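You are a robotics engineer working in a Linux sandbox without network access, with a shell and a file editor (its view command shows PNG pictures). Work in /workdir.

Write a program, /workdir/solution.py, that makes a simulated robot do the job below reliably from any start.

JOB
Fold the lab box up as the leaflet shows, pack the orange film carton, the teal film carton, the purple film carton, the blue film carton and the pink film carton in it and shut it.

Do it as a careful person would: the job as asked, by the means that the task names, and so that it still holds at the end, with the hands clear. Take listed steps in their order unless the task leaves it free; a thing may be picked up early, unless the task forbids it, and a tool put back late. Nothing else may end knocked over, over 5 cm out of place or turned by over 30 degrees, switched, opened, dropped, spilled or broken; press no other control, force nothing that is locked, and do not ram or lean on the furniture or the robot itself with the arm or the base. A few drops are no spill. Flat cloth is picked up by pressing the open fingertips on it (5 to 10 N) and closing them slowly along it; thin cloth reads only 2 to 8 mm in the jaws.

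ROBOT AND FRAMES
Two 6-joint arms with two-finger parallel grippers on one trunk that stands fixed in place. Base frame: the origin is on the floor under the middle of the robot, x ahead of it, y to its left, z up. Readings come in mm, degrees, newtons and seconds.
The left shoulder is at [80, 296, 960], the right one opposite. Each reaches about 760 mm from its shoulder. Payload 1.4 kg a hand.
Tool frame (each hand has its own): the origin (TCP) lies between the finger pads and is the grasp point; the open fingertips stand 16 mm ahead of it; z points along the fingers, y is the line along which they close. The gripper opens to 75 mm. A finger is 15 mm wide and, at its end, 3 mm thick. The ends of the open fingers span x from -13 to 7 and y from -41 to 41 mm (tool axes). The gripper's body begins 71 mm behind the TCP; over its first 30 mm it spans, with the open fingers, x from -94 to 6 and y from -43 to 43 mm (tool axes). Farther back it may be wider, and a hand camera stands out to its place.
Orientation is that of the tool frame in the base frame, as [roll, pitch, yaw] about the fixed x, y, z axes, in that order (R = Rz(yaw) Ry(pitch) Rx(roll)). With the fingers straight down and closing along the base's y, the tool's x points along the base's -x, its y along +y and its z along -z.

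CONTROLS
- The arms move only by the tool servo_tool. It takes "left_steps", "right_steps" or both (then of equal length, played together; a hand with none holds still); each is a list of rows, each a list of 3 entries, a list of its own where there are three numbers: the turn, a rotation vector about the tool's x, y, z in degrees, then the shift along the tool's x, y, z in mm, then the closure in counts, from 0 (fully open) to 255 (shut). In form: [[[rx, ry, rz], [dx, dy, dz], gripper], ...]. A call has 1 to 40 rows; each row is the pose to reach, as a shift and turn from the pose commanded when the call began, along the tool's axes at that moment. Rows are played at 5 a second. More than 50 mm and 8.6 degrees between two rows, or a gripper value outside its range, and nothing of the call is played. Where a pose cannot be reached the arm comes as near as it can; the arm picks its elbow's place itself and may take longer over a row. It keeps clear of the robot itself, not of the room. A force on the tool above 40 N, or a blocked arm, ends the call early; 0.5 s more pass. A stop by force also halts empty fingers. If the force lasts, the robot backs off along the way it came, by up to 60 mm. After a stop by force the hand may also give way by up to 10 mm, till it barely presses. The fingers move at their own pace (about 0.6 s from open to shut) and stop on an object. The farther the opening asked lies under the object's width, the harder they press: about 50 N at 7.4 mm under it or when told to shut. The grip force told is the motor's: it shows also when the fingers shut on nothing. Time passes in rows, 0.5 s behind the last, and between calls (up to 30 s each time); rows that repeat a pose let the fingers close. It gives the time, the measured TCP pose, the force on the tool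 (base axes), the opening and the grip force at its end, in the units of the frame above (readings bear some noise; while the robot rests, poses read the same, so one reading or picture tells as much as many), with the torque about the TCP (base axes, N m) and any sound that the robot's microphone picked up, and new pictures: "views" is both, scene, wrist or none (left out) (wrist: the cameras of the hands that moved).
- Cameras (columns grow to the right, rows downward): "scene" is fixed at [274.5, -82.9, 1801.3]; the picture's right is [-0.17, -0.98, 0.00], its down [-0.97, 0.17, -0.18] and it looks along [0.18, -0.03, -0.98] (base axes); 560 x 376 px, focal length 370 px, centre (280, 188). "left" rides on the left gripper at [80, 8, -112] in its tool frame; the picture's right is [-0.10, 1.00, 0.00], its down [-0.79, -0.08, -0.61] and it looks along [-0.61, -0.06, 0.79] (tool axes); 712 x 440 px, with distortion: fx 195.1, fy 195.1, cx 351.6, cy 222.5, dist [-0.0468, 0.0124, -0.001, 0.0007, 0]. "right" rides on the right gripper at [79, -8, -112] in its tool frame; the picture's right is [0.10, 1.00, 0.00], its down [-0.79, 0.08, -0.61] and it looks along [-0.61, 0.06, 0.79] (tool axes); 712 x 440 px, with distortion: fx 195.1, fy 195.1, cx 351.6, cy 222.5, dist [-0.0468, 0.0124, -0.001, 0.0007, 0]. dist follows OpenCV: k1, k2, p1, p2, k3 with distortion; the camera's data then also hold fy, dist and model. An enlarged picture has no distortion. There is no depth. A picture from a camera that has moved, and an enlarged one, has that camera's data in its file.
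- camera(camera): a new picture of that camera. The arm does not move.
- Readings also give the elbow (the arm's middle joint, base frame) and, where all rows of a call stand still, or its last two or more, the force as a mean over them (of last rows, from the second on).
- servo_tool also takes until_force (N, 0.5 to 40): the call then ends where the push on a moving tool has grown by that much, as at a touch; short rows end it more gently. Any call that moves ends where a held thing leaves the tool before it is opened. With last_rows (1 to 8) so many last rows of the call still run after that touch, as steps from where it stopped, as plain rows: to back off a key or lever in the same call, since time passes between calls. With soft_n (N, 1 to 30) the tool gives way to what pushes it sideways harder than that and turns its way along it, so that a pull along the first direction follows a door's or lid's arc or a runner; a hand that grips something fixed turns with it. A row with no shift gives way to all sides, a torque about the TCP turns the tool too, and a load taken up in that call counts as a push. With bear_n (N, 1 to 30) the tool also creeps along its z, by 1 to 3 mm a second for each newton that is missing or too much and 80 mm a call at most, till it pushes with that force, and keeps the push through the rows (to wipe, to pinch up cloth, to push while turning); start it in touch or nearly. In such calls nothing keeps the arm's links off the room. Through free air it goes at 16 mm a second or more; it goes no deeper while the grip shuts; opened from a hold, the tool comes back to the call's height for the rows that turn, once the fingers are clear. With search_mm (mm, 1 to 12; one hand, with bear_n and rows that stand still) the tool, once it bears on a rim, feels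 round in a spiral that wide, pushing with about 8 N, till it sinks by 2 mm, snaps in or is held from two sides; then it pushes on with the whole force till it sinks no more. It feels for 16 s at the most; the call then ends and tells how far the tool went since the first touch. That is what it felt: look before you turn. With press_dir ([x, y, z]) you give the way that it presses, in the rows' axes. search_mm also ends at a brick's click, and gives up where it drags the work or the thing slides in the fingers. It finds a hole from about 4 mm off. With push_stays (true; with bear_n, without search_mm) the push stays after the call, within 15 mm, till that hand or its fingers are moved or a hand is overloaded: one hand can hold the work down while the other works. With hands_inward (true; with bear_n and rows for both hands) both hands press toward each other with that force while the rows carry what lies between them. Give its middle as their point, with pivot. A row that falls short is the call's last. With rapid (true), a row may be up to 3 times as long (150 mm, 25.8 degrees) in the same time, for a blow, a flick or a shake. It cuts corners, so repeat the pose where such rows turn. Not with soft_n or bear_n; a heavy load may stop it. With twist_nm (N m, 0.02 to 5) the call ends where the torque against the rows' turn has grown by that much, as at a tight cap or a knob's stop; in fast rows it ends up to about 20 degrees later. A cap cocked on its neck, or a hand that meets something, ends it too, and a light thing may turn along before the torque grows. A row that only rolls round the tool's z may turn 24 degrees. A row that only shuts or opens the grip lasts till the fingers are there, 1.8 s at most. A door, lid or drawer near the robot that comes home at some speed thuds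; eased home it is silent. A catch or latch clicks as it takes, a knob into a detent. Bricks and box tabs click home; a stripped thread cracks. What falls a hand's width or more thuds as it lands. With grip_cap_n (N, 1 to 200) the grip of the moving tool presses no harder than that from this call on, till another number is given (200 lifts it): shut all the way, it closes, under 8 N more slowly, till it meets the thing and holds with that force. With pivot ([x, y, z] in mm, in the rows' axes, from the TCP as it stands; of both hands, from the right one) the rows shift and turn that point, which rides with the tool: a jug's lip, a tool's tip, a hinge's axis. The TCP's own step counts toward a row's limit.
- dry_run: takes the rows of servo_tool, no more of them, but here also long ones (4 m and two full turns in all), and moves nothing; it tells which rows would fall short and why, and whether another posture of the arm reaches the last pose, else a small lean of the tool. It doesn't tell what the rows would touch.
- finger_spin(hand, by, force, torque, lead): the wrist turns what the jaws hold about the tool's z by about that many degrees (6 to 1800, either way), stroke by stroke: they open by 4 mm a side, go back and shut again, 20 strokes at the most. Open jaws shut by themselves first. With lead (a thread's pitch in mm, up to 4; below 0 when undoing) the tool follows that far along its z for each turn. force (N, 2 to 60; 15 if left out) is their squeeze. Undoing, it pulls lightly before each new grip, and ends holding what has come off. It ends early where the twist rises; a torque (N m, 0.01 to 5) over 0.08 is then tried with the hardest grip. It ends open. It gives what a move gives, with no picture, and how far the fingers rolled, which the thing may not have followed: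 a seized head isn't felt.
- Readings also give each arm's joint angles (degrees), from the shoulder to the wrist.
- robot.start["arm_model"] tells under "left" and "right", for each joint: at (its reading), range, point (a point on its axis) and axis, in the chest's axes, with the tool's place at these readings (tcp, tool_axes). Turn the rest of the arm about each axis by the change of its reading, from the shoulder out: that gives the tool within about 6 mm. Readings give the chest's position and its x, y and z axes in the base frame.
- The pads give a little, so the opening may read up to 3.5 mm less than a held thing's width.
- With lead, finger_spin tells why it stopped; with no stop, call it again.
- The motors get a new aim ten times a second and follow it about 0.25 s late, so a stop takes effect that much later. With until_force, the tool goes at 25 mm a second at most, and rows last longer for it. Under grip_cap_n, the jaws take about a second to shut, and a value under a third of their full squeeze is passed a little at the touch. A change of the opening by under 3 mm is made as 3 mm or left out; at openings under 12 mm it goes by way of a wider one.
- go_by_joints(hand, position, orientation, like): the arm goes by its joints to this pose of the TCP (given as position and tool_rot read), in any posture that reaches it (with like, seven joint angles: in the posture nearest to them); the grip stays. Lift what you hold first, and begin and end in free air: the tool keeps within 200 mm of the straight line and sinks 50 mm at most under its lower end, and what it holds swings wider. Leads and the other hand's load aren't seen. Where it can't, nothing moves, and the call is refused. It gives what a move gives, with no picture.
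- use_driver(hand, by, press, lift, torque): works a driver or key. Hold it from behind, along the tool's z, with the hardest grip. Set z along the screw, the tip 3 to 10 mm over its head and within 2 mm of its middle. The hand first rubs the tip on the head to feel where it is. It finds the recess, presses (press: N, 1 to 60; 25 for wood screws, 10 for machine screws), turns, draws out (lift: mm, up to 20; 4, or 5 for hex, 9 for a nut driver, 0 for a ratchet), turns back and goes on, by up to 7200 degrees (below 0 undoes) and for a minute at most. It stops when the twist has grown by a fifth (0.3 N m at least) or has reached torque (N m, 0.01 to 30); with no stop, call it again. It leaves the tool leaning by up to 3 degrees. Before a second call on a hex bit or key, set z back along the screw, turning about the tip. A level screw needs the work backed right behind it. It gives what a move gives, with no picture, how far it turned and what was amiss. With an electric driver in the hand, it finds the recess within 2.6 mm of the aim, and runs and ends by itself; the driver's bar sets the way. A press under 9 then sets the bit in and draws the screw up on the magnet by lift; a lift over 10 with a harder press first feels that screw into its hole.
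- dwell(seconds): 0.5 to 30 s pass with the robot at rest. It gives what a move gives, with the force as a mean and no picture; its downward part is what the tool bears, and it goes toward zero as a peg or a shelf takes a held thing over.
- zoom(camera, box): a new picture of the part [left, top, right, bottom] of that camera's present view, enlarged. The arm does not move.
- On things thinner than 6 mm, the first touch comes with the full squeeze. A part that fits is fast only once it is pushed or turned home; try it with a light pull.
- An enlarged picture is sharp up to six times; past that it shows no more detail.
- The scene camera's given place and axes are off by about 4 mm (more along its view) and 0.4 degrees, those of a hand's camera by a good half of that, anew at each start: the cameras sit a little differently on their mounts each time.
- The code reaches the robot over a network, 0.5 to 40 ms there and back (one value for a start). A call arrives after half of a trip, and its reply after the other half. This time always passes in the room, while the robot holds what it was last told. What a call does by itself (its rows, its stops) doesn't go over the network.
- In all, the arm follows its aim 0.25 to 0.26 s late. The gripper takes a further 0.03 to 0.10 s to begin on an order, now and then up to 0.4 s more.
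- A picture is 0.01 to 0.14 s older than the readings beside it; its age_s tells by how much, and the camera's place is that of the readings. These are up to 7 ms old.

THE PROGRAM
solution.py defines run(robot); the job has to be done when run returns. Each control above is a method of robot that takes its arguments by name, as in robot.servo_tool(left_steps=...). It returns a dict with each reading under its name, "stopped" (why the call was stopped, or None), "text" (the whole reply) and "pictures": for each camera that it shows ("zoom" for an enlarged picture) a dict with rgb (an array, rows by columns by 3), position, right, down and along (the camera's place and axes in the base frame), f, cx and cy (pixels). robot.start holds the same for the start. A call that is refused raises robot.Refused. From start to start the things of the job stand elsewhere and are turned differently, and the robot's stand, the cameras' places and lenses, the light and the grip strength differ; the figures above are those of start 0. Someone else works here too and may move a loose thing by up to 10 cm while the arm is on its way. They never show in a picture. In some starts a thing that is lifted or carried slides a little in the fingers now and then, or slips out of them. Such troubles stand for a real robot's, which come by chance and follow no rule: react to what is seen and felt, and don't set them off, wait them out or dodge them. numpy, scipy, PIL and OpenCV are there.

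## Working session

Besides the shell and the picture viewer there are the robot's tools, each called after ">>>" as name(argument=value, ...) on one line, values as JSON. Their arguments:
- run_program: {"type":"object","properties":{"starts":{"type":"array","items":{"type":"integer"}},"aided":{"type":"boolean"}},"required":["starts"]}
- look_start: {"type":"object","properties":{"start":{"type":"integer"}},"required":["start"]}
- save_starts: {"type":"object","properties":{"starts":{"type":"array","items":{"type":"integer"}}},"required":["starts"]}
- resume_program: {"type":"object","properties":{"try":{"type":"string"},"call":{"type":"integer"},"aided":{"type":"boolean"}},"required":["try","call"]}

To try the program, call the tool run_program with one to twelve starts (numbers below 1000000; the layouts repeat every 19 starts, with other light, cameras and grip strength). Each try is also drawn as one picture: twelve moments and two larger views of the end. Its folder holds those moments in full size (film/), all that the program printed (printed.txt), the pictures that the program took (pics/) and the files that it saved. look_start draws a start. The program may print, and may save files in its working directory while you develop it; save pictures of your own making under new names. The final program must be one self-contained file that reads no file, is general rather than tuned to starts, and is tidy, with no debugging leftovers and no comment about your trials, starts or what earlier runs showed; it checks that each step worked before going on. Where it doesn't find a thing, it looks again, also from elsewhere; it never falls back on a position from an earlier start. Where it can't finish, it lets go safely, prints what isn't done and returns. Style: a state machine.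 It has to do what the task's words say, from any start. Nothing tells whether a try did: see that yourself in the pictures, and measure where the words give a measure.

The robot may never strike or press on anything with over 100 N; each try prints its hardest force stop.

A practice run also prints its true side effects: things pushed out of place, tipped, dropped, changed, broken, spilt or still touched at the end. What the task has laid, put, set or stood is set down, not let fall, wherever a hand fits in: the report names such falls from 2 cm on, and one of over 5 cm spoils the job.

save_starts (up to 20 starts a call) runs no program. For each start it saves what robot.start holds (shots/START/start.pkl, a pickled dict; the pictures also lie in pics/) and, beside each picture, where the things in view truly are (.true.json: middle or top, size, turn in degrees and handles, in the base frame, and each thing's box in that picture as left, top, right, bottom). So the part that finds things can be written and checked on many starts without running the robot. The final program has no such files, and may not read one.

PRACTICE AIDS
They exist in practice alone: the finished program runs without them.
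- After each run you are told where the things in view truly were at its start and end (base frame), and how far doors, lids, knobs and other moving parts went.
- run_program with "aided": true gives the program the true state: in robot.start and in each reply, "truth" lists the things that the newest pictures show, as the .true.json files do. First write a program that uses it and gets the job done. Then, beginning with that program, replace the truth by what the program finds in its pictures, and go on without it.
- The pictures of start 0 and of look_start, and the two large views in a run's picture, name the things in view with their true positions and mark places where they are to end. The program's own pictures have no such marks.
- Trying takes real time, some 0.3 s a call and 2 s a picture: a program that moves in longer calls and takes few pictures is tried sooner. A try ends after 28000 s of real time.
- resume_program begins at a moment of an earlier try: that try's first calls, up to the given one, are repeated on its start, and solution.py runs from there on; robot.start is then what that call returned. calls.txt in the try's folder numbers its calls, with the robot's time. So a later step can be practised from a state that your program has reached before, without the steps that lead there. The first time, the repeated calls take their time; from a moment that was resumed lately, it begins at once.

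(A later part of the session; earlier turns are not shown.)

View /workdir/view/m.png

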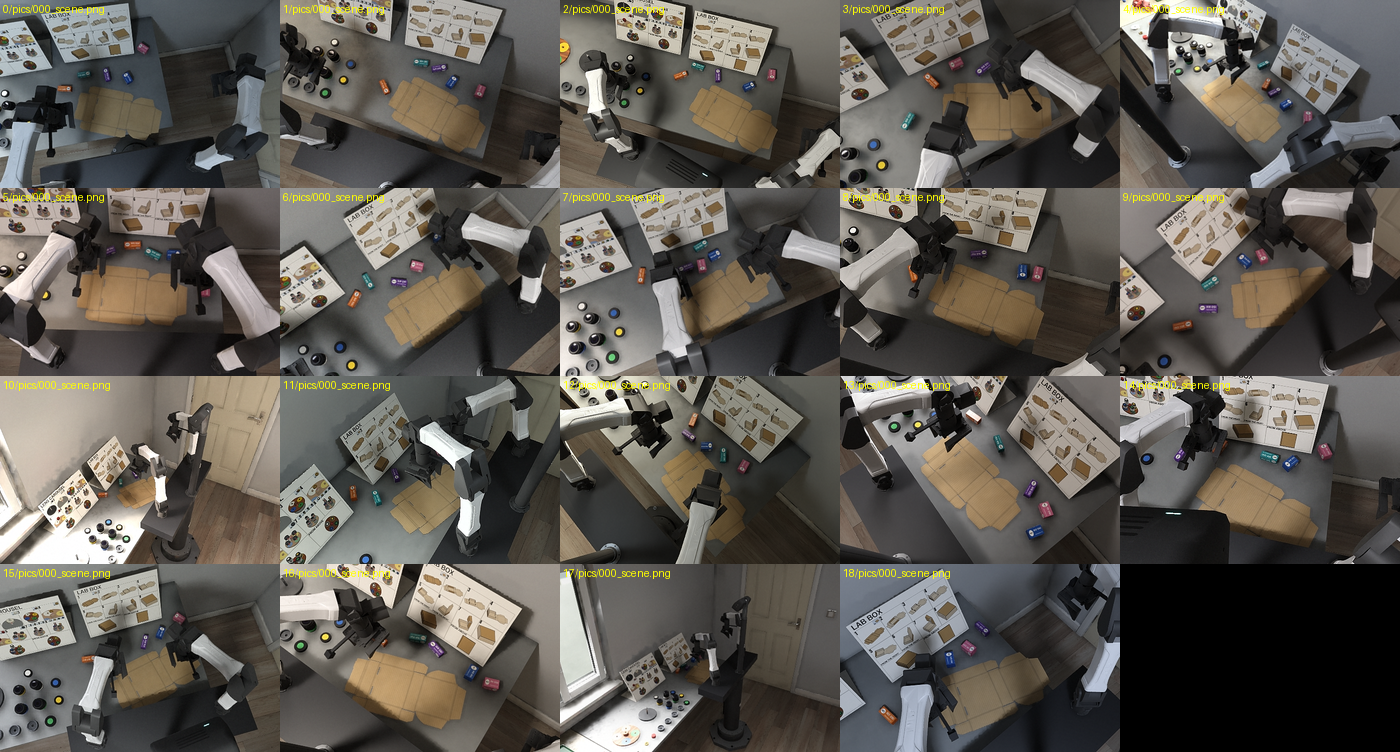

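```bash
cd /workdir && ls src tools && wc -l src/*.py && cat src/a_geom.py src/b_model.py
```

```text
src:
a_geom.py
b_model.py
c_picture.py
d_tips.py
dev0.py
dev1.py
e1.py
e2.py
e3.py
e4.py
e5.py
e6.py
e7.py
e8.py
e_fit.py
f_motion.py
k_fold.py
old
v1
x1.py

tools:
colfit.py
dry.py
env.py
errfit.py
fr.py
handrect.py
kinfit.py
lay2.py
layouts.py
mont.py
plot.py
pnp0.py
rect.py
s1.py
t1.py
  118 src/a_geom.py
  124 src/b_model.py
   41 src/c_picture.py
   34 src/d_tips.py
   53 src/dev0.py
   38 src/dev1.py
    6 src/e1.py
   22 src/e2.py
   13 src/e3.py
   26 src/e4.py
   18 src/e5.py
    4 src/e6.py
   12 src/e7.py
   19 src/e8.py
  137 src/e_fit.py
  158 src/f_motion.py
   69 src/k_fold.py
  268 src/x1.py
 1160 total
import numpy as np
import cv2
from scipy.spatial import ConvexHull
from scipy.spatial.transform import Rotation

TABLE = 740.0
HANDS = ("left", "right")
SIDE = {"left": 1, "right": -1}


# ---------------------------------------------------------------- poses and arm kinematics

def rot(axis, degrees):
    c, s = np.cos(np.radians(degrees)), np.sin(np.radians(degrees))
    return np.array({"x": [[1, 0, 0], [0, c, -s], [0, s, c]],
                     "y": [[c, 0, s], [0, 1, 0], [-s, 0, c]],
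                     "z": [[c, -s, 0], [s, c, 0], [0, 0, 1]]}[axis], float)


def pose(rotation=np.eye(3), position=(0, 0, 0)):
    T = np.eye(4)
    T[:3, :3], T[:3, 3] = rotation, position
    return T


def shift(x, y, z):
    return pose(position=(x, y, z))


def inverse(T):
    return pose(T[:3, :3].T, -T[:3, :3].T @ T[:3, 3])


def apply(T, points):
    return np.asarray(points, float) @ T[:3, :3].T + T[:3, 3]


def turn_of(rotation):
    """Rotation vector in degrees."""
    return Rotation.from_matrix(rotation).as_rotvec(degrees=True)


def turned(vector):
    return cv2.Rodrigues(np.radians(np.asarray(vector, float)))[0]


def blend(A, B, s):
    rotation = A[:3, :3] @ turned(s * turn_of(A[:3, :3].T @ B[:3, :3]))
    return pose(rotation, (1 - s) * A[:3, 3] + s * B[:3, 3])


def unit(v):
    v = np.asarray(v, float)
    return v / np.linalg.norm(v, axis=-1, keepdims=True)


def wrap(degrees, period=360):
    return (degrees + period / 2) % period - period / 2


def yaw_of(T):
    return np.degrees(np.arctan2(T[1, 0], T[0, 0]))


DOWN = np.diag([-1.0, 1.0, -1.0])
SHOULDER, UPPER_ARM, FOREARM, ELBOW_SET, WRIST, HAND, FINGER_SET = 20, 264, 245, 60, 74.2, 166.1, 44
JOINT_RANGE = np.array([[-148, 173], [-88, 118], [2, 175], [-88, 88], [2, 178], [-118, 118]], float)


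def arm_base(hand):
    return np.array([60.0, 300.0 * SIDE[hand], 960.0])


def chain(hand, q):
    """The tool's pose, and a point and the axis of each joint."""
    s = SIDE[hand]
    links = [("z", -s, q[0], (SHOULDER, 0, 0)), ("y", 1, q[1], (0, 0, UPPER_ARM)),
             ("y", 1, q[2], (-ELBOW_SET, 0, FOREARM)), ("y", 1, q[3], (0, 0, WRIST)),
             ("x", -s, q[4] - 90, (0, 0, 0)), ("z", -s, q[5], (FINGER_SET, 0, HAND))]
    R, p, points, axes = np.eye(3), arm_base(hand), [], []
    for axis, sign, angle, link in links:
        points.append(p)
        axes.append(sign * R[:, "xyz".index(axis)])
        R = R @ rot(axis, sign * angle)
        p = p + R @ link
    return pose(R, p), np.array(points), np.array(axes)


def forward(hand, q):
    return chain(hand, q)[0]


def jacobian(hand, q):
    """Tool shift (mm) and turn (degrees) for each degree of each joint."""
    T, points, axes = chain(hand, q)
    return np.vstack([np.radians(np.cross(axes, T[:3, 3] - points)).T, axes.T])


def joints_for(hand, T):
    """Joint angles for a tool pose, and the margin in degrees to the nearest limit."""
    s = SIDE[hand]
    wrist = apply(T, (-FINGER_SET, 0, -HAND)) - arm_base(hand)
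    heading = np.degrees(np.arctan2(wrist[1], wrist[0]))
    M = rot("z", -heading) @ T[:3, :3]
    pitch = np.arctan2(M[0, 2], M[2, 2])
    lean = np.degrees(-np.arcsin(np.clip(M[1, 2], -1, 1)))
    roll = np.degrees(np.arctan2(M[1, 0], M[1, 1]))
    out = np.hypot(wrist[0], wrist[1]) - SHOULDER - WRIST * np.sin(pitch)
    up = wrist[2] - WRIST * np.cos(pitch)
    fore = np.hypot(FOREARM, ELBOW_SET)
    cosine = (out ** 2 + up ** 2 - UPPER_ARM ** 2 - fore ** 2) / (2 * UPPER_ARM * fore)
    bend = np.arccos(np.clip(cosine, -1, 1))
    q2 = np.arctan2(out, up) - np.arctan2(fore * np.sin(bend), UPPER_ARM + fore * np.cos(bend))
    q3 = bend + np.arctan2(ELBOW_SET, FOREARM)
    q = np.array([-s * heading, np.degrees(q2), np.degrees(q3), wrap(np.degrees(pitch - q2 - q3)),
                  90 - s * lean, -s * roll])
    stretch = np.degrees(bend) - 12 - 200 * max(cosine - 1, 0)
    return q, min((q - JOINT_RANGE[:, 0]).min(), (JOINT_RANGE[:, 1] - q).min(), stretch)


# ---------------------------------------------------------------- the box
# Box frame: origin on the table under the middle of the floor panel, y towards the front wall,
# z up. "far" is the +x side, "near" the -x side. Outlines are those of the flat blank.

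CARD = 3.0
HALF_X, HALF_Y, WALL = 81.5, 76.5, 48.0
EAR_Y = 73.2


def mirrored(points):
    return [(-x, y) for x, y in points[::-1]]


def symmetric(points):
    return points + mirrored(points)


def build_panels():
    """name: (parent, point on the crease, crease direction, outline, indices of its cut edges)"""
    inner = [(78, 131.6), (75.3, 176.8), (62.7, 176.8), (59.6, 179.8), (29.4, 179.8), (26.7, 176.8)]
    panels = {
        "floor": (None, (0, 0), (1, 0), symmetric([(81.5, -76.5), (81.5, 76.5)]), ()),
        "front": ("floor", (0, 76.5), (1, 0), symmetric([(82.7, 76.5), (82.7, 124.6)]), (0, 2)),
        "rim": ("front", (0, 124.6), (1, 0), symmetric([(78.3, 124.6), (78, 131.6)]), (0, 2)),
        "inner": ("rim", (0, 131.6), (1, 0), symmetric(inner), range(11)),
        "back": ("floor", (0, -76.5), (-1, 0), symmetric([(81.3, -124.3), (81.3, -76.5)]), (0, 2)),
        "lid": ("back", (0, -124.3), (-1, 0), symmetric([(77.3, -267.6), (77.3, -124.3)]), ()),
        "flap": ("lid", (0, -267.6), (-1, 0), symmetric([(59.8, -306.7), (71.6, -267.6)]), (0, 1, 2)),
    }
    side = [(81.5, -73.2), (129.2, -73.2), (129.2, 73.2), (81.5, 73.2)]
    front_ear = [(85, 73.2), (127.1, 73.2), (127.1, 113), (117, 132.5), (85, 132.5)]
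    back_ear = [(85, -128.1), (117, -128.1), (127.1, -108.6), (127.1, -73.2), (85, -73.2)]
    wing = [(77.3, -260.3), (116.4, -244.5), (116.4, -174.8), (108.7, -159), (101, -147),
            (91.2, -136.7), (85, -132.5), (77.3, -131)]
    for name, s in (("far", 1), ("near", -1)):
        for part, parent, point, axis, outline, cut in (
                ("side", "floor", (s * 81.5, 0), (0, -s), side, (1,)),
                ("front ear", name + " side", (0, 73.2), (1, 0), front_ear, (1, 2, 3, 4)),
                ("back ear", name + " side", (0, -73.2), (-1, 0), back_ear, (0, 1, 2, 4)),
                ("wing", "lid", (s * 77.3, 0), (0, -s), wing, range(7))):
            if s < 0:
                outline, cut = mirrored(outline), [(-2 - i) % len(outline) for i in cut]
            panels[f"{name} {part}"] = (parent, point, axis, outline, cut)
    return panels


PANELS = build_panels()
SLOTS = [[(x, 67.5), (x, 72.2), (x + 36.5, 72.2), (x + 36.5, 67.5)] for x in (-63, 26.5)]


def panel_poses(angles):
    """For each panel, the map from the flat blank to the box folded by these crease angles."""
    poses = {None: np.eye(4)}
    for name, (parent, point, axis, _, _) in PANELS.items():
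        R, p = turned(np.array([*axis, 0]) * angles.get(name, 0.0)), np.array([*point, CARD / 2])
        poses[name] = poses[parent] @ pose(R, p - R @ p)
    return poses


def outline_edges():
    """Samples along the edges of all panels: point, direction, panel, and the crease it lies on (-1 if cut)."""
    rows = []

    def add(a, b, z, panel, crease):
        a, b = np.array([*a, z], float), np.array([*b, z], float)
        count = int(np.linalg.norm(b - a) / 5 - 0.3)
        rows.extend((a + (b - a) * (k + 1) / (count + 1), unit(b - a), panel, crease) for k in range(count))

    for panel, (name, (_, _, _, outline, cut)) in enumerate(PANELS.items()):
        for i, (a, b) in enumerate(zip(outline, outline[1:] + outline[:1])):
            creases = [k for k, (other, (parent, point, axis, _, _)) in enumerate(PANELS.items())
                       if parent and name in (other, parent)
                       and np.allclose(np.subtract([a, b], point) @ (axis[1], axis[0]), 0)]
            for z in (0, CARD):
                add(a, b, z, panel, -1 if i in cut else creases[0])
    for slot in SLOTS:
        for i in (1, 3):
            add(slot[i], slot[(i + 1) % 4], CARD, 0, -1)
    return tuple(np.array(column) for column in zip(*rows))


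def solid(points, grow=0.0):
    """The planes that bound the convex hull of points, repeated to a fixed number."""
    planes = np.unique(ConvexHull(points).equations.round(4), axis=0) - (0, 0, 0, grow)
    return np.resize(planes, (12, 4))


def first_hit(solids, eye, points):
    """How far along each ray from the eye it meets a solid: 1 is at the point, infinity nowhere."""
    planes = np.float32(solids).transpose(1, 0, 2)
    away = (planes[..., :3] @ np.float32(eye) + planes[..., 3])[..., None]
    rate = planes[..., :3] @ np.float32(points - eye).T + np.float32(1e-9)
    at = -away / rate
    enter, leave = np.where(rate < 0, at, 0).max(0), np.where(rate > 0, at, np.inf).min(0)
    return np.where((enter < leave) & (enter > 0), enter, np.inf).min(0)


PANEL_NAMES = list(PANELS)
EDGE_POINT, EDGE_DIRECTION, EDGE_PANEL, EDGE_CREASE = outline_edges()
PANEL_SOLIDS = np.array([solid([(x, y, z) for x, y in p[3] for z in (0, CARD)], -0.25) for p in PANELS.values()])


def carried_by(name):
    """The panels that turn with a crease."""
    return [name] + [n for child, p in PANELS.items() if p[0] == name for n in carried_by(child)]


CARRIES = np.array([[panel in carried_by(crease) for panel in PANELS] for crease in PANELS])


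# ---------------------------------------------------------------- the hand's shape

FINGER = [(x, y, z) for xs, thick, z in (((7, -8), 3.5, 16), ((9, -45), 19, -21), ((10, -94), 32, -66))
          for x in xs for y in (0, thick)]
FINGER_SOLID = solid(FINGER, 2)
PALM_SOLID = solid([(x, y, z) for x in (-94, 14) for y in (-56, 56) for z in (-58, -200)])
CAMERA_SOLID = solid([(x, y, z) for x in (0, 112) for y in (-24, 24) for z in (-100, -145)])


def hand_solids(T, opening, with_camera):
    fingers = [FINGER_SOLID @ np.diag([1, s, 1, 1]) @ shift(0, -s * opening / 2, 0) for s in (1, -1)]
    return np.array(fingers + [PALM_SOLID] + [CAMERA_SOLID] * with_camera) @ inverse(T)
```

```bash
cd /workdir && cat src/c_picture.py src/d_tips.py src/e_fit.py tools/t1.py tools/env.py mk lg
```

```text
# ---------------------------------------------------------------- pictures

class Picture:
    """A picture with its lens. `place` is the camera's pose as the robot reports it."""

    def __init__(self, data):
        self.rgb = np.asarray(data["rgb"], np.float32)
        self.height, self.width = self.rgb.shape[:2]
        self.focal = np.array([data["f"], data.get("fy") or data["f"]], float)
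        self.centre = np.array([data["cx"], data["cy"]], float) - 0.5
        self.lens = np.zeros(5) if data.get("dist") is None else np.array(data["dist"], float)
        axes = np.column_stack([data["right"], data["down"], data["along"]])
        self.place = pose(Rotation.from_matrix(axes).as_matrix(), data["position"])

    def project(self, points):
        """Pixels of points given in the camera's frame."""
        depth = np.maximum(points[..., 2], 1.0)
        x, y = points[..., 0] / depth, points[..., 1] / depth
        k1, k2, p1, p2, k3 = self.lens
        r = np.minimum(x * x + y * y, 9)
        gain = 1 + r * (k1 + r * (k2 + r * k3))
        bent = np.stack([x * gain + 2 * p1 * x * y + p2 * (r + 2 * x * x),
                         y * gain + p1 * (r + 2 * y * y) + 2 * p2 * x * y], -1)
        return np.clip(bent * self.focal + self.centre, -9999, 9999)

    def rays(self, pixels):
        matrix = np.array([[self.focal[0], 0, self.centre[0]], [0, self.focal[1], self.centre[1]], [0, 0, 1]])
        flat = cv2.undistortPoints(np.asarray(pixels, float).reshape(-1, 1, 2), matrix, self.lens)[:, 0]
        return unit(np.column_stack([flat, np.ones(len(flat))]))

    def holds(self, pixels, border=3):
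        return ((pixels > border) & (pixels < np.array([self.width, self.height]) - 1 - border)).all(-1)


def sample(image, pixels):
    flat = np.asarray(pixels, np.float32).reshape(-1, 2)
    padded = np.resize(flat, (-(-len(flat) // 256), 256, 2))
    values = cv2.remap(image, padded, None, cv2.INTER_LINEAR, borderMode=cv2.BORDER_REPLICATE)
    return values.reshape(-1, *image.shape[2:])[:len(flat)].reshape(*np.shape(pixels)[:-1], *image.shape[2:])


FINGERTIP = np.array([7.0, 0.0, 13.6])   # the corner of the shut fingers that the hand camera sees
TIP_THICKNESS = 3.1


def mount_from_fingertips(picture, mount, opening):
    """Correct a hand camera's place on its tool from an enlarged view of the fingertips over card."""
    eye = mount[:3, 3]
    look = unit((FINGERTIP - eye) * (1, 0, 1))
    up = np.array([look[2], 0, -look[0]])
    step = 0.1
    heights, tips = np.arange(14, -16, -step), []
    warmth = cv2.GaussianBlur(picture.rgb[..., 0] - 0.7 * picture.rgb[..., 2], (0, 0), 1)
    for s in (-1, 1):
        across = s * (opening / 2 + np.arange(-12, 16, step))
        grid = FINGERTIP + heights[:, None, None] * up + across[None, :, None] * np.array([0, 1, 0])
        patch = sample(warmth, picture.project(apply(inverse(mount), grid)))
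        dark = np.percentile(patch, 2)
        card = cv2.morphologyEx(patch, cv2.MORPH_CLOSE, np.ones((1, 71)))
        finger = (patch < (dark + card) / 2) & (card > dark + 8) | (patch < dark + 6)
        count, labels, stats, _ = cv2.connectedComponentsWithStats(
            cv2.morphologyEx(finger.astype(np.uint8), cv2.MORPH_OPEN, np.ones((5, 5))))
        if count < 2:
            return None
        best = 1 + stats[1:, cv2.CC_STAT_AREA].argmax()
        top = stats[best, cv2.CC_STAT_TOP]
        rows = [np.flatnonzero(row == best) for row in labels[top + 8:top + 20]]
        if top == 0 or len(rows) < 12 or not all(10 < len(row) < 70 for row in rows):
            return None
        outer = np.mean([across[row[-1]] for row in rows])
        tips.append(FINGERTIP + heights[top] * up + (0, outer, 0))
    scale = (opening + 2 * TIP_THICKNESS) / (tips[1][1] - tips[0][1])
    return shift(*(FINGERTIP - eye - scale * (np.mean(tips, 0) - eye))) @ mount


# ---------------------------------------------------------------- fitting the box to a picture
# One vector holds all that is estimated. For each arm: the lasting error of its joint readings and
# the part of it that goes with the posture. For the box: x, y and yaw on the table, and every crease's angle.

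OFFSET = {"left": slice(0, 6), "right": slice(12, 18)}
PLAY = {"left": slice(6, 12), "right": slice(18, 24)}
PLACE = slice(24, 27)
ANGLES = slice(27, 27 + len(PANELS))
ANGLE = {name: ANGLES.start + i for i, name in enumerate(PANELS)}


def on_table(x, y, yaw=0.0):
    return pose(rot("z", yaw), (x, y, TABLE))


class BoxView:
    """A hand camera's picture, compared with the edges that a state would show in it."""

    def __init__(self, picture, hand, arms):
        self.picture, self.hand, self.mount = picture, hand, arms[hand].mount
        self.postures = {name: (arm.joints, arm.opening) for name, arm in arms.items()}
        rgb = cv2.GaussianBlur(picture.rgb, (0, 0), 0.5)
        light = rgb.sum(-1) + 20
        self.features = np.dstack([(rgb[..., 0] - rgb[..., 2]) / light, np.log(light)])

    def tool(self, state, hand):
        return chain(hand, self.postures[hand][0] + state[OFFSET[hand]] + state[PLAY[hand]])

    def camera(self, state):
        return self.tool(state, self.hand)[0] @ self.mount

    @staticmethod
    def panels(state):
        poses = panel_poses(dict(zip(PANELS, state[ANGLES])))
        return on_table(*state[PLACE]) @ np.array([poses[name] for name in PANELS])

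    def locate(self, state, chosen):
        """Points, pixels, pixel steps along a millimetre, and unit normals of the chosen edge samples."""
        T, into = self.panels(state)[EDGE_PANEL[chosen]], inverse(self.camera(state))
        points = np.einsum("nij,nj->ni", T[:, :3, :3], EDGE_POINT[chosen]) + T[:, :3, 3]
        onward = points + np.einsum("nij,nj->ni", T[:, :3, :3], EDGE_DIRECTION[chosen])
        pixels = self.picture.project(apply(into, points))
        along = self.picture.project(apply(into, onward)) - pixels
        return points, pixels, along, unit(along[:, ::-1] * (1, -1) + 1e-9)

    def visible(self, state, panels=None):
        """The edge samples in sight, and for each the side on which the box ends there (0 within it)."""
        folded = (EDGE_CREASE < 0) | (state[ANGLES][EDGE_CREASE] > 20)
        chosen = np.flatnonzero(folded if panels is None else folded & panels[EDGE_PANEL])
        points, pixels, along, normals = self.locate(state, chosen)
        camera = self.camera(state)
        eye, box = camera[:3, 3], PANEL_SOLIDS @ np.linalg.inv(self.panels(state))
        hands = [hand_solids(self.tool(state, hand)[0], self.postures[hand][1], hand != self.hand) for hand in HANDS]
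        keep = np.flatnonzero(self.picture.holds(pixels) & (np.linalg.norm(along, axis=1) > 0.2))
        keep = keep[first_hit(np.vstack([box, *hands]), eye, points[keep]) > 1]
        points = points[keep]
        aside = normals[keep] @ camera[:3, :2].T * ((points - eye) @ camera[:3, 2:3]) * 0.5 / self.picture.focal[0]
        ahead, behind = (np.isinf(first_hit(box, eye, points + k * aside)) & np.isinf(first_hit(box, eye, points + 6 * k * aside))
                         for k in (1, -1))
        return chosen[keep], ahead.astype(int) - behind

    def strength(self, state, edges, offsets):
        """From 0 to 1, how much the picture looks like each edge at these offsets across it."""
        chosen, outward = edges
        _, pixels, along, normals = self.locate(state, chosen)
        across = pixels[:, None] + np.r_[offsets - 0.75, offsets + 0.75][:, None] * normals[:, None]
        values = sum(sample(self.features, across + k * along[:, None]) for k in (-2.7, -0.9, 0.9, 2.7)) / 4
        change = values[:, :len(offsets)] - values[:, len(offsets):]
        colour = np.maximum(change[..., 0] * outward[:, None], 0) / 0.035
        contrast = np.where(outward[:, None] != 0, colour, np.abs(change[..., 1]) / 0.09) ** 2
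        return contrast / (1 + contrast)

    def score(self, state, panels=None):
        edges = self.visible(state, panels)
        if len(edges[0]) == 0:
            return 0.0
        return (self.strength(state, edges, np.array([-0.4, 0.4])).mean(1) - 0.25) @ (1 + np.abs(edges[1]))

    def agreement(self, state):
        """The share of the box's outline that the picture bears out, and the number of samples on it."""
        chosen, outward = self.visible(state)
        outline = chosen[outward != 0], outward[outward != 0]
        if len(outline[0]) == 0:
            return 0.0, 0
        return (self.strength(state, outline, np.array([-0.7, 0, 0.7])).max(1) > 0.45).mean(), len(outline[0])

    def slopes(self, state, chosen):
        """How far each sample moves across its edge, in pixels, for each unit of the state."""
        points, pixels, _, normals = self.locate(state, chosen)
        into, panels = inverse(self.camera(state)), self.panels(state)
        per_mm = np.column_stack([((self.picture.project(apply(into, points + step)) - pixels) * normals).sum(1)
                                  for step in 0.1 * np.eye(3)]) * 10

        def per_degree(centres, axes):
            return np.radians(np.cross(points, per_mm) @ axes.T - per_mm @ np.cross(axes, centres).T)

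        centres = np.array([apply(T, (*p[1], CARD / 2)) for T, p in zip(panels, PANELS.values())])
        axes = np.array([T[:3, :2] @ p[2] for T, p in zip(panels, PANELS.values())])
        slopes = np.zeros((len(chosen), len(state)))
        slopes[:, OFFSET[self.hand]] = slopes[:, PLAY[self.hand]] = -per_degree(*self.tool(state, self.hand)[1:])
        slopes[:, PLACE] = np.column_stack([per_mm[:, :2], per_degree(centres[:1], np.eye(3)[2:])])
        slopes[:, ANGLES] = per_degree(centres, axes) * CARRIES[:, EDGE_PANEL[chosen]].T
        return slopes

    def refine(self, state, prior, weight, reaches, panels=None):
        """Draw the state onto the picture's edges, sought within ever shorter reaches (pixels).
        `weight` is the inverse covariance of the `prior`; the result's is returned with it."""
        information = weight
        for reach in reaches:
            chosen, outward = self.visible(state, panels)
            if reach > 3:
                chosen, outward = chosen[outward != 0], outward[outward != 0]
            offsets = np.linspace(-1.5 * reach, 1.5 * reach, int(3 * reach) + 9)
            for _ in range(2 if len(chosen) else 0):
                strength = self.strength(state, (chosen, outward), offsets)
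                left, middle, right = strength[:, :-2], strength[:, 1:-1], strength[:, 2:]
                peaks = middle * (middle >= np.maximum(left, right)) * np.exp(-0.5 * (offsets[1:-1] / reach) ** 2)
                best = np.arange(len(chosen)), peaks.argmax(1)
                lopsided = (left - right)[best] / (2 * (left - 2 * middle + right)[best] - 1e-6)
                miss = offsets[1:-1][best[1]] + np.clip(lopsided, -0.5, 0.5) * (offsets[1] - offsets[0])
                trust = np.clip(peaks[best] - 0.2, 0, None) * np.where(outward != 0, 1.0, 0.5)
                slopes, step = self.slopes(state, chosen), np.zeros(len(state))
                for tolerance in (reach, reach / 2, reach / 4 + 0.2, reach / 8 + 0.4):
                    weighted = slopes.T * trust / (1 + ((miss - slopes @ step) / tolerance) ** 2) ** 2
                    information = weight + weighted @ slopes
                    step = np.linalg.solve(information, weighted @ miss + weight @ (prior - state))
                state = state + step
        return state, information

    def sweep(self, state, name, low, high):
        """The state with one crease at the angle that fits the picture best."""
        panels = CARRIES[PANEL_NAMES.index(name)]
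        trials = np.repeat([state], int((high - low) / (1 if name in ("back", "lid") else 2)) + 1, axis=0)
        trials[:, ANGLE[name]] = np.linspace(low, high, len(trials))
        return max(trials, key=lambda trial: self.score(trial, panels))
exec(open('/workdir/tools/env.py').read())
import json,types
A,ang,things,_=pickle.load(open('view/st_070_start5_618.pkl','rb'))
f=sorted(glob.glob('runs/070_start5/pics/*_left.json'))
f=min(f,key=lambda f:np.abs(np.array(json.load(open(f))['position'])-(A['left']['reading']@A['left']['mount'])[:3,3]).sum());print(f)
d=json.load(open(f));d['rgb']=cv2.imread(f[:-4]+'png')[...,::-1]
arms={h:types.SimpleNamespace(**a) for h,a in A.items()}
v=BoxView(Picture(d),'left',arms);x=np.zeros(ANGLES.stop);t=things['lab box']
for h in HANDS: x[OFFSET[h]]=A[h]['error']
x[PLACE]=*t['centre'][:2],t['yaw']-180
for n in ang: x[ANGLE[n]]=ang[n]
sg=np.r_[[.3]*24,3,3,1,.01,[1]*14];W=np.diag(sg**-2.)
t0=time.time();y,I=v.refine(x,x,W,(10,5,2.5,1.5));print(time.time()-t0,v.agreement(x),v.agreement(y),v.score(y))
print(y-x);print(np.sqrt(np.diag(np.linalg.inv(I))));t0=time.time();print(v.sweep(y,'flap',0,120)[ANGLE['flap']],time.time()-t0,ang)
cv2.imwrite('view/m.png',overlay(v,y,4)[200:1100,600:1800,::-1]);cv2.imwrite('view/a.png',overlay(v,y,2)[...,::-1])
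import os,glob;os.chdir('/tmp')
for f in sorted(glob.glob('/workdir/src/[a-z]_*.py'))+['/workdir/src/dev0.py','/workdir/src/dev1.py']: exec(open(f).read())
os.chdir('/workdir')
#!/bin/bash
cd /workdir; cat src/[a-z]_*.py src/dev0.py src/dev1.py src/$1.py > solution.py
cat >> solution.py <<'E'
_run=run
def run(robot):
    import traceback
    try: _run(robot)
    except Exception as e: log('CRASH',repr(e)[:300],[(f.name,f.lineno) for f in traceback.extract_tb(e.__traceback__)][1:])
E
#!/bin/bash
cd /workdir; n=$(ls runs | tail -1 | cut -c1-3); for d in runs/${1:-$n}_*; do echo "== $d"; cat $d/log.txt; done
```

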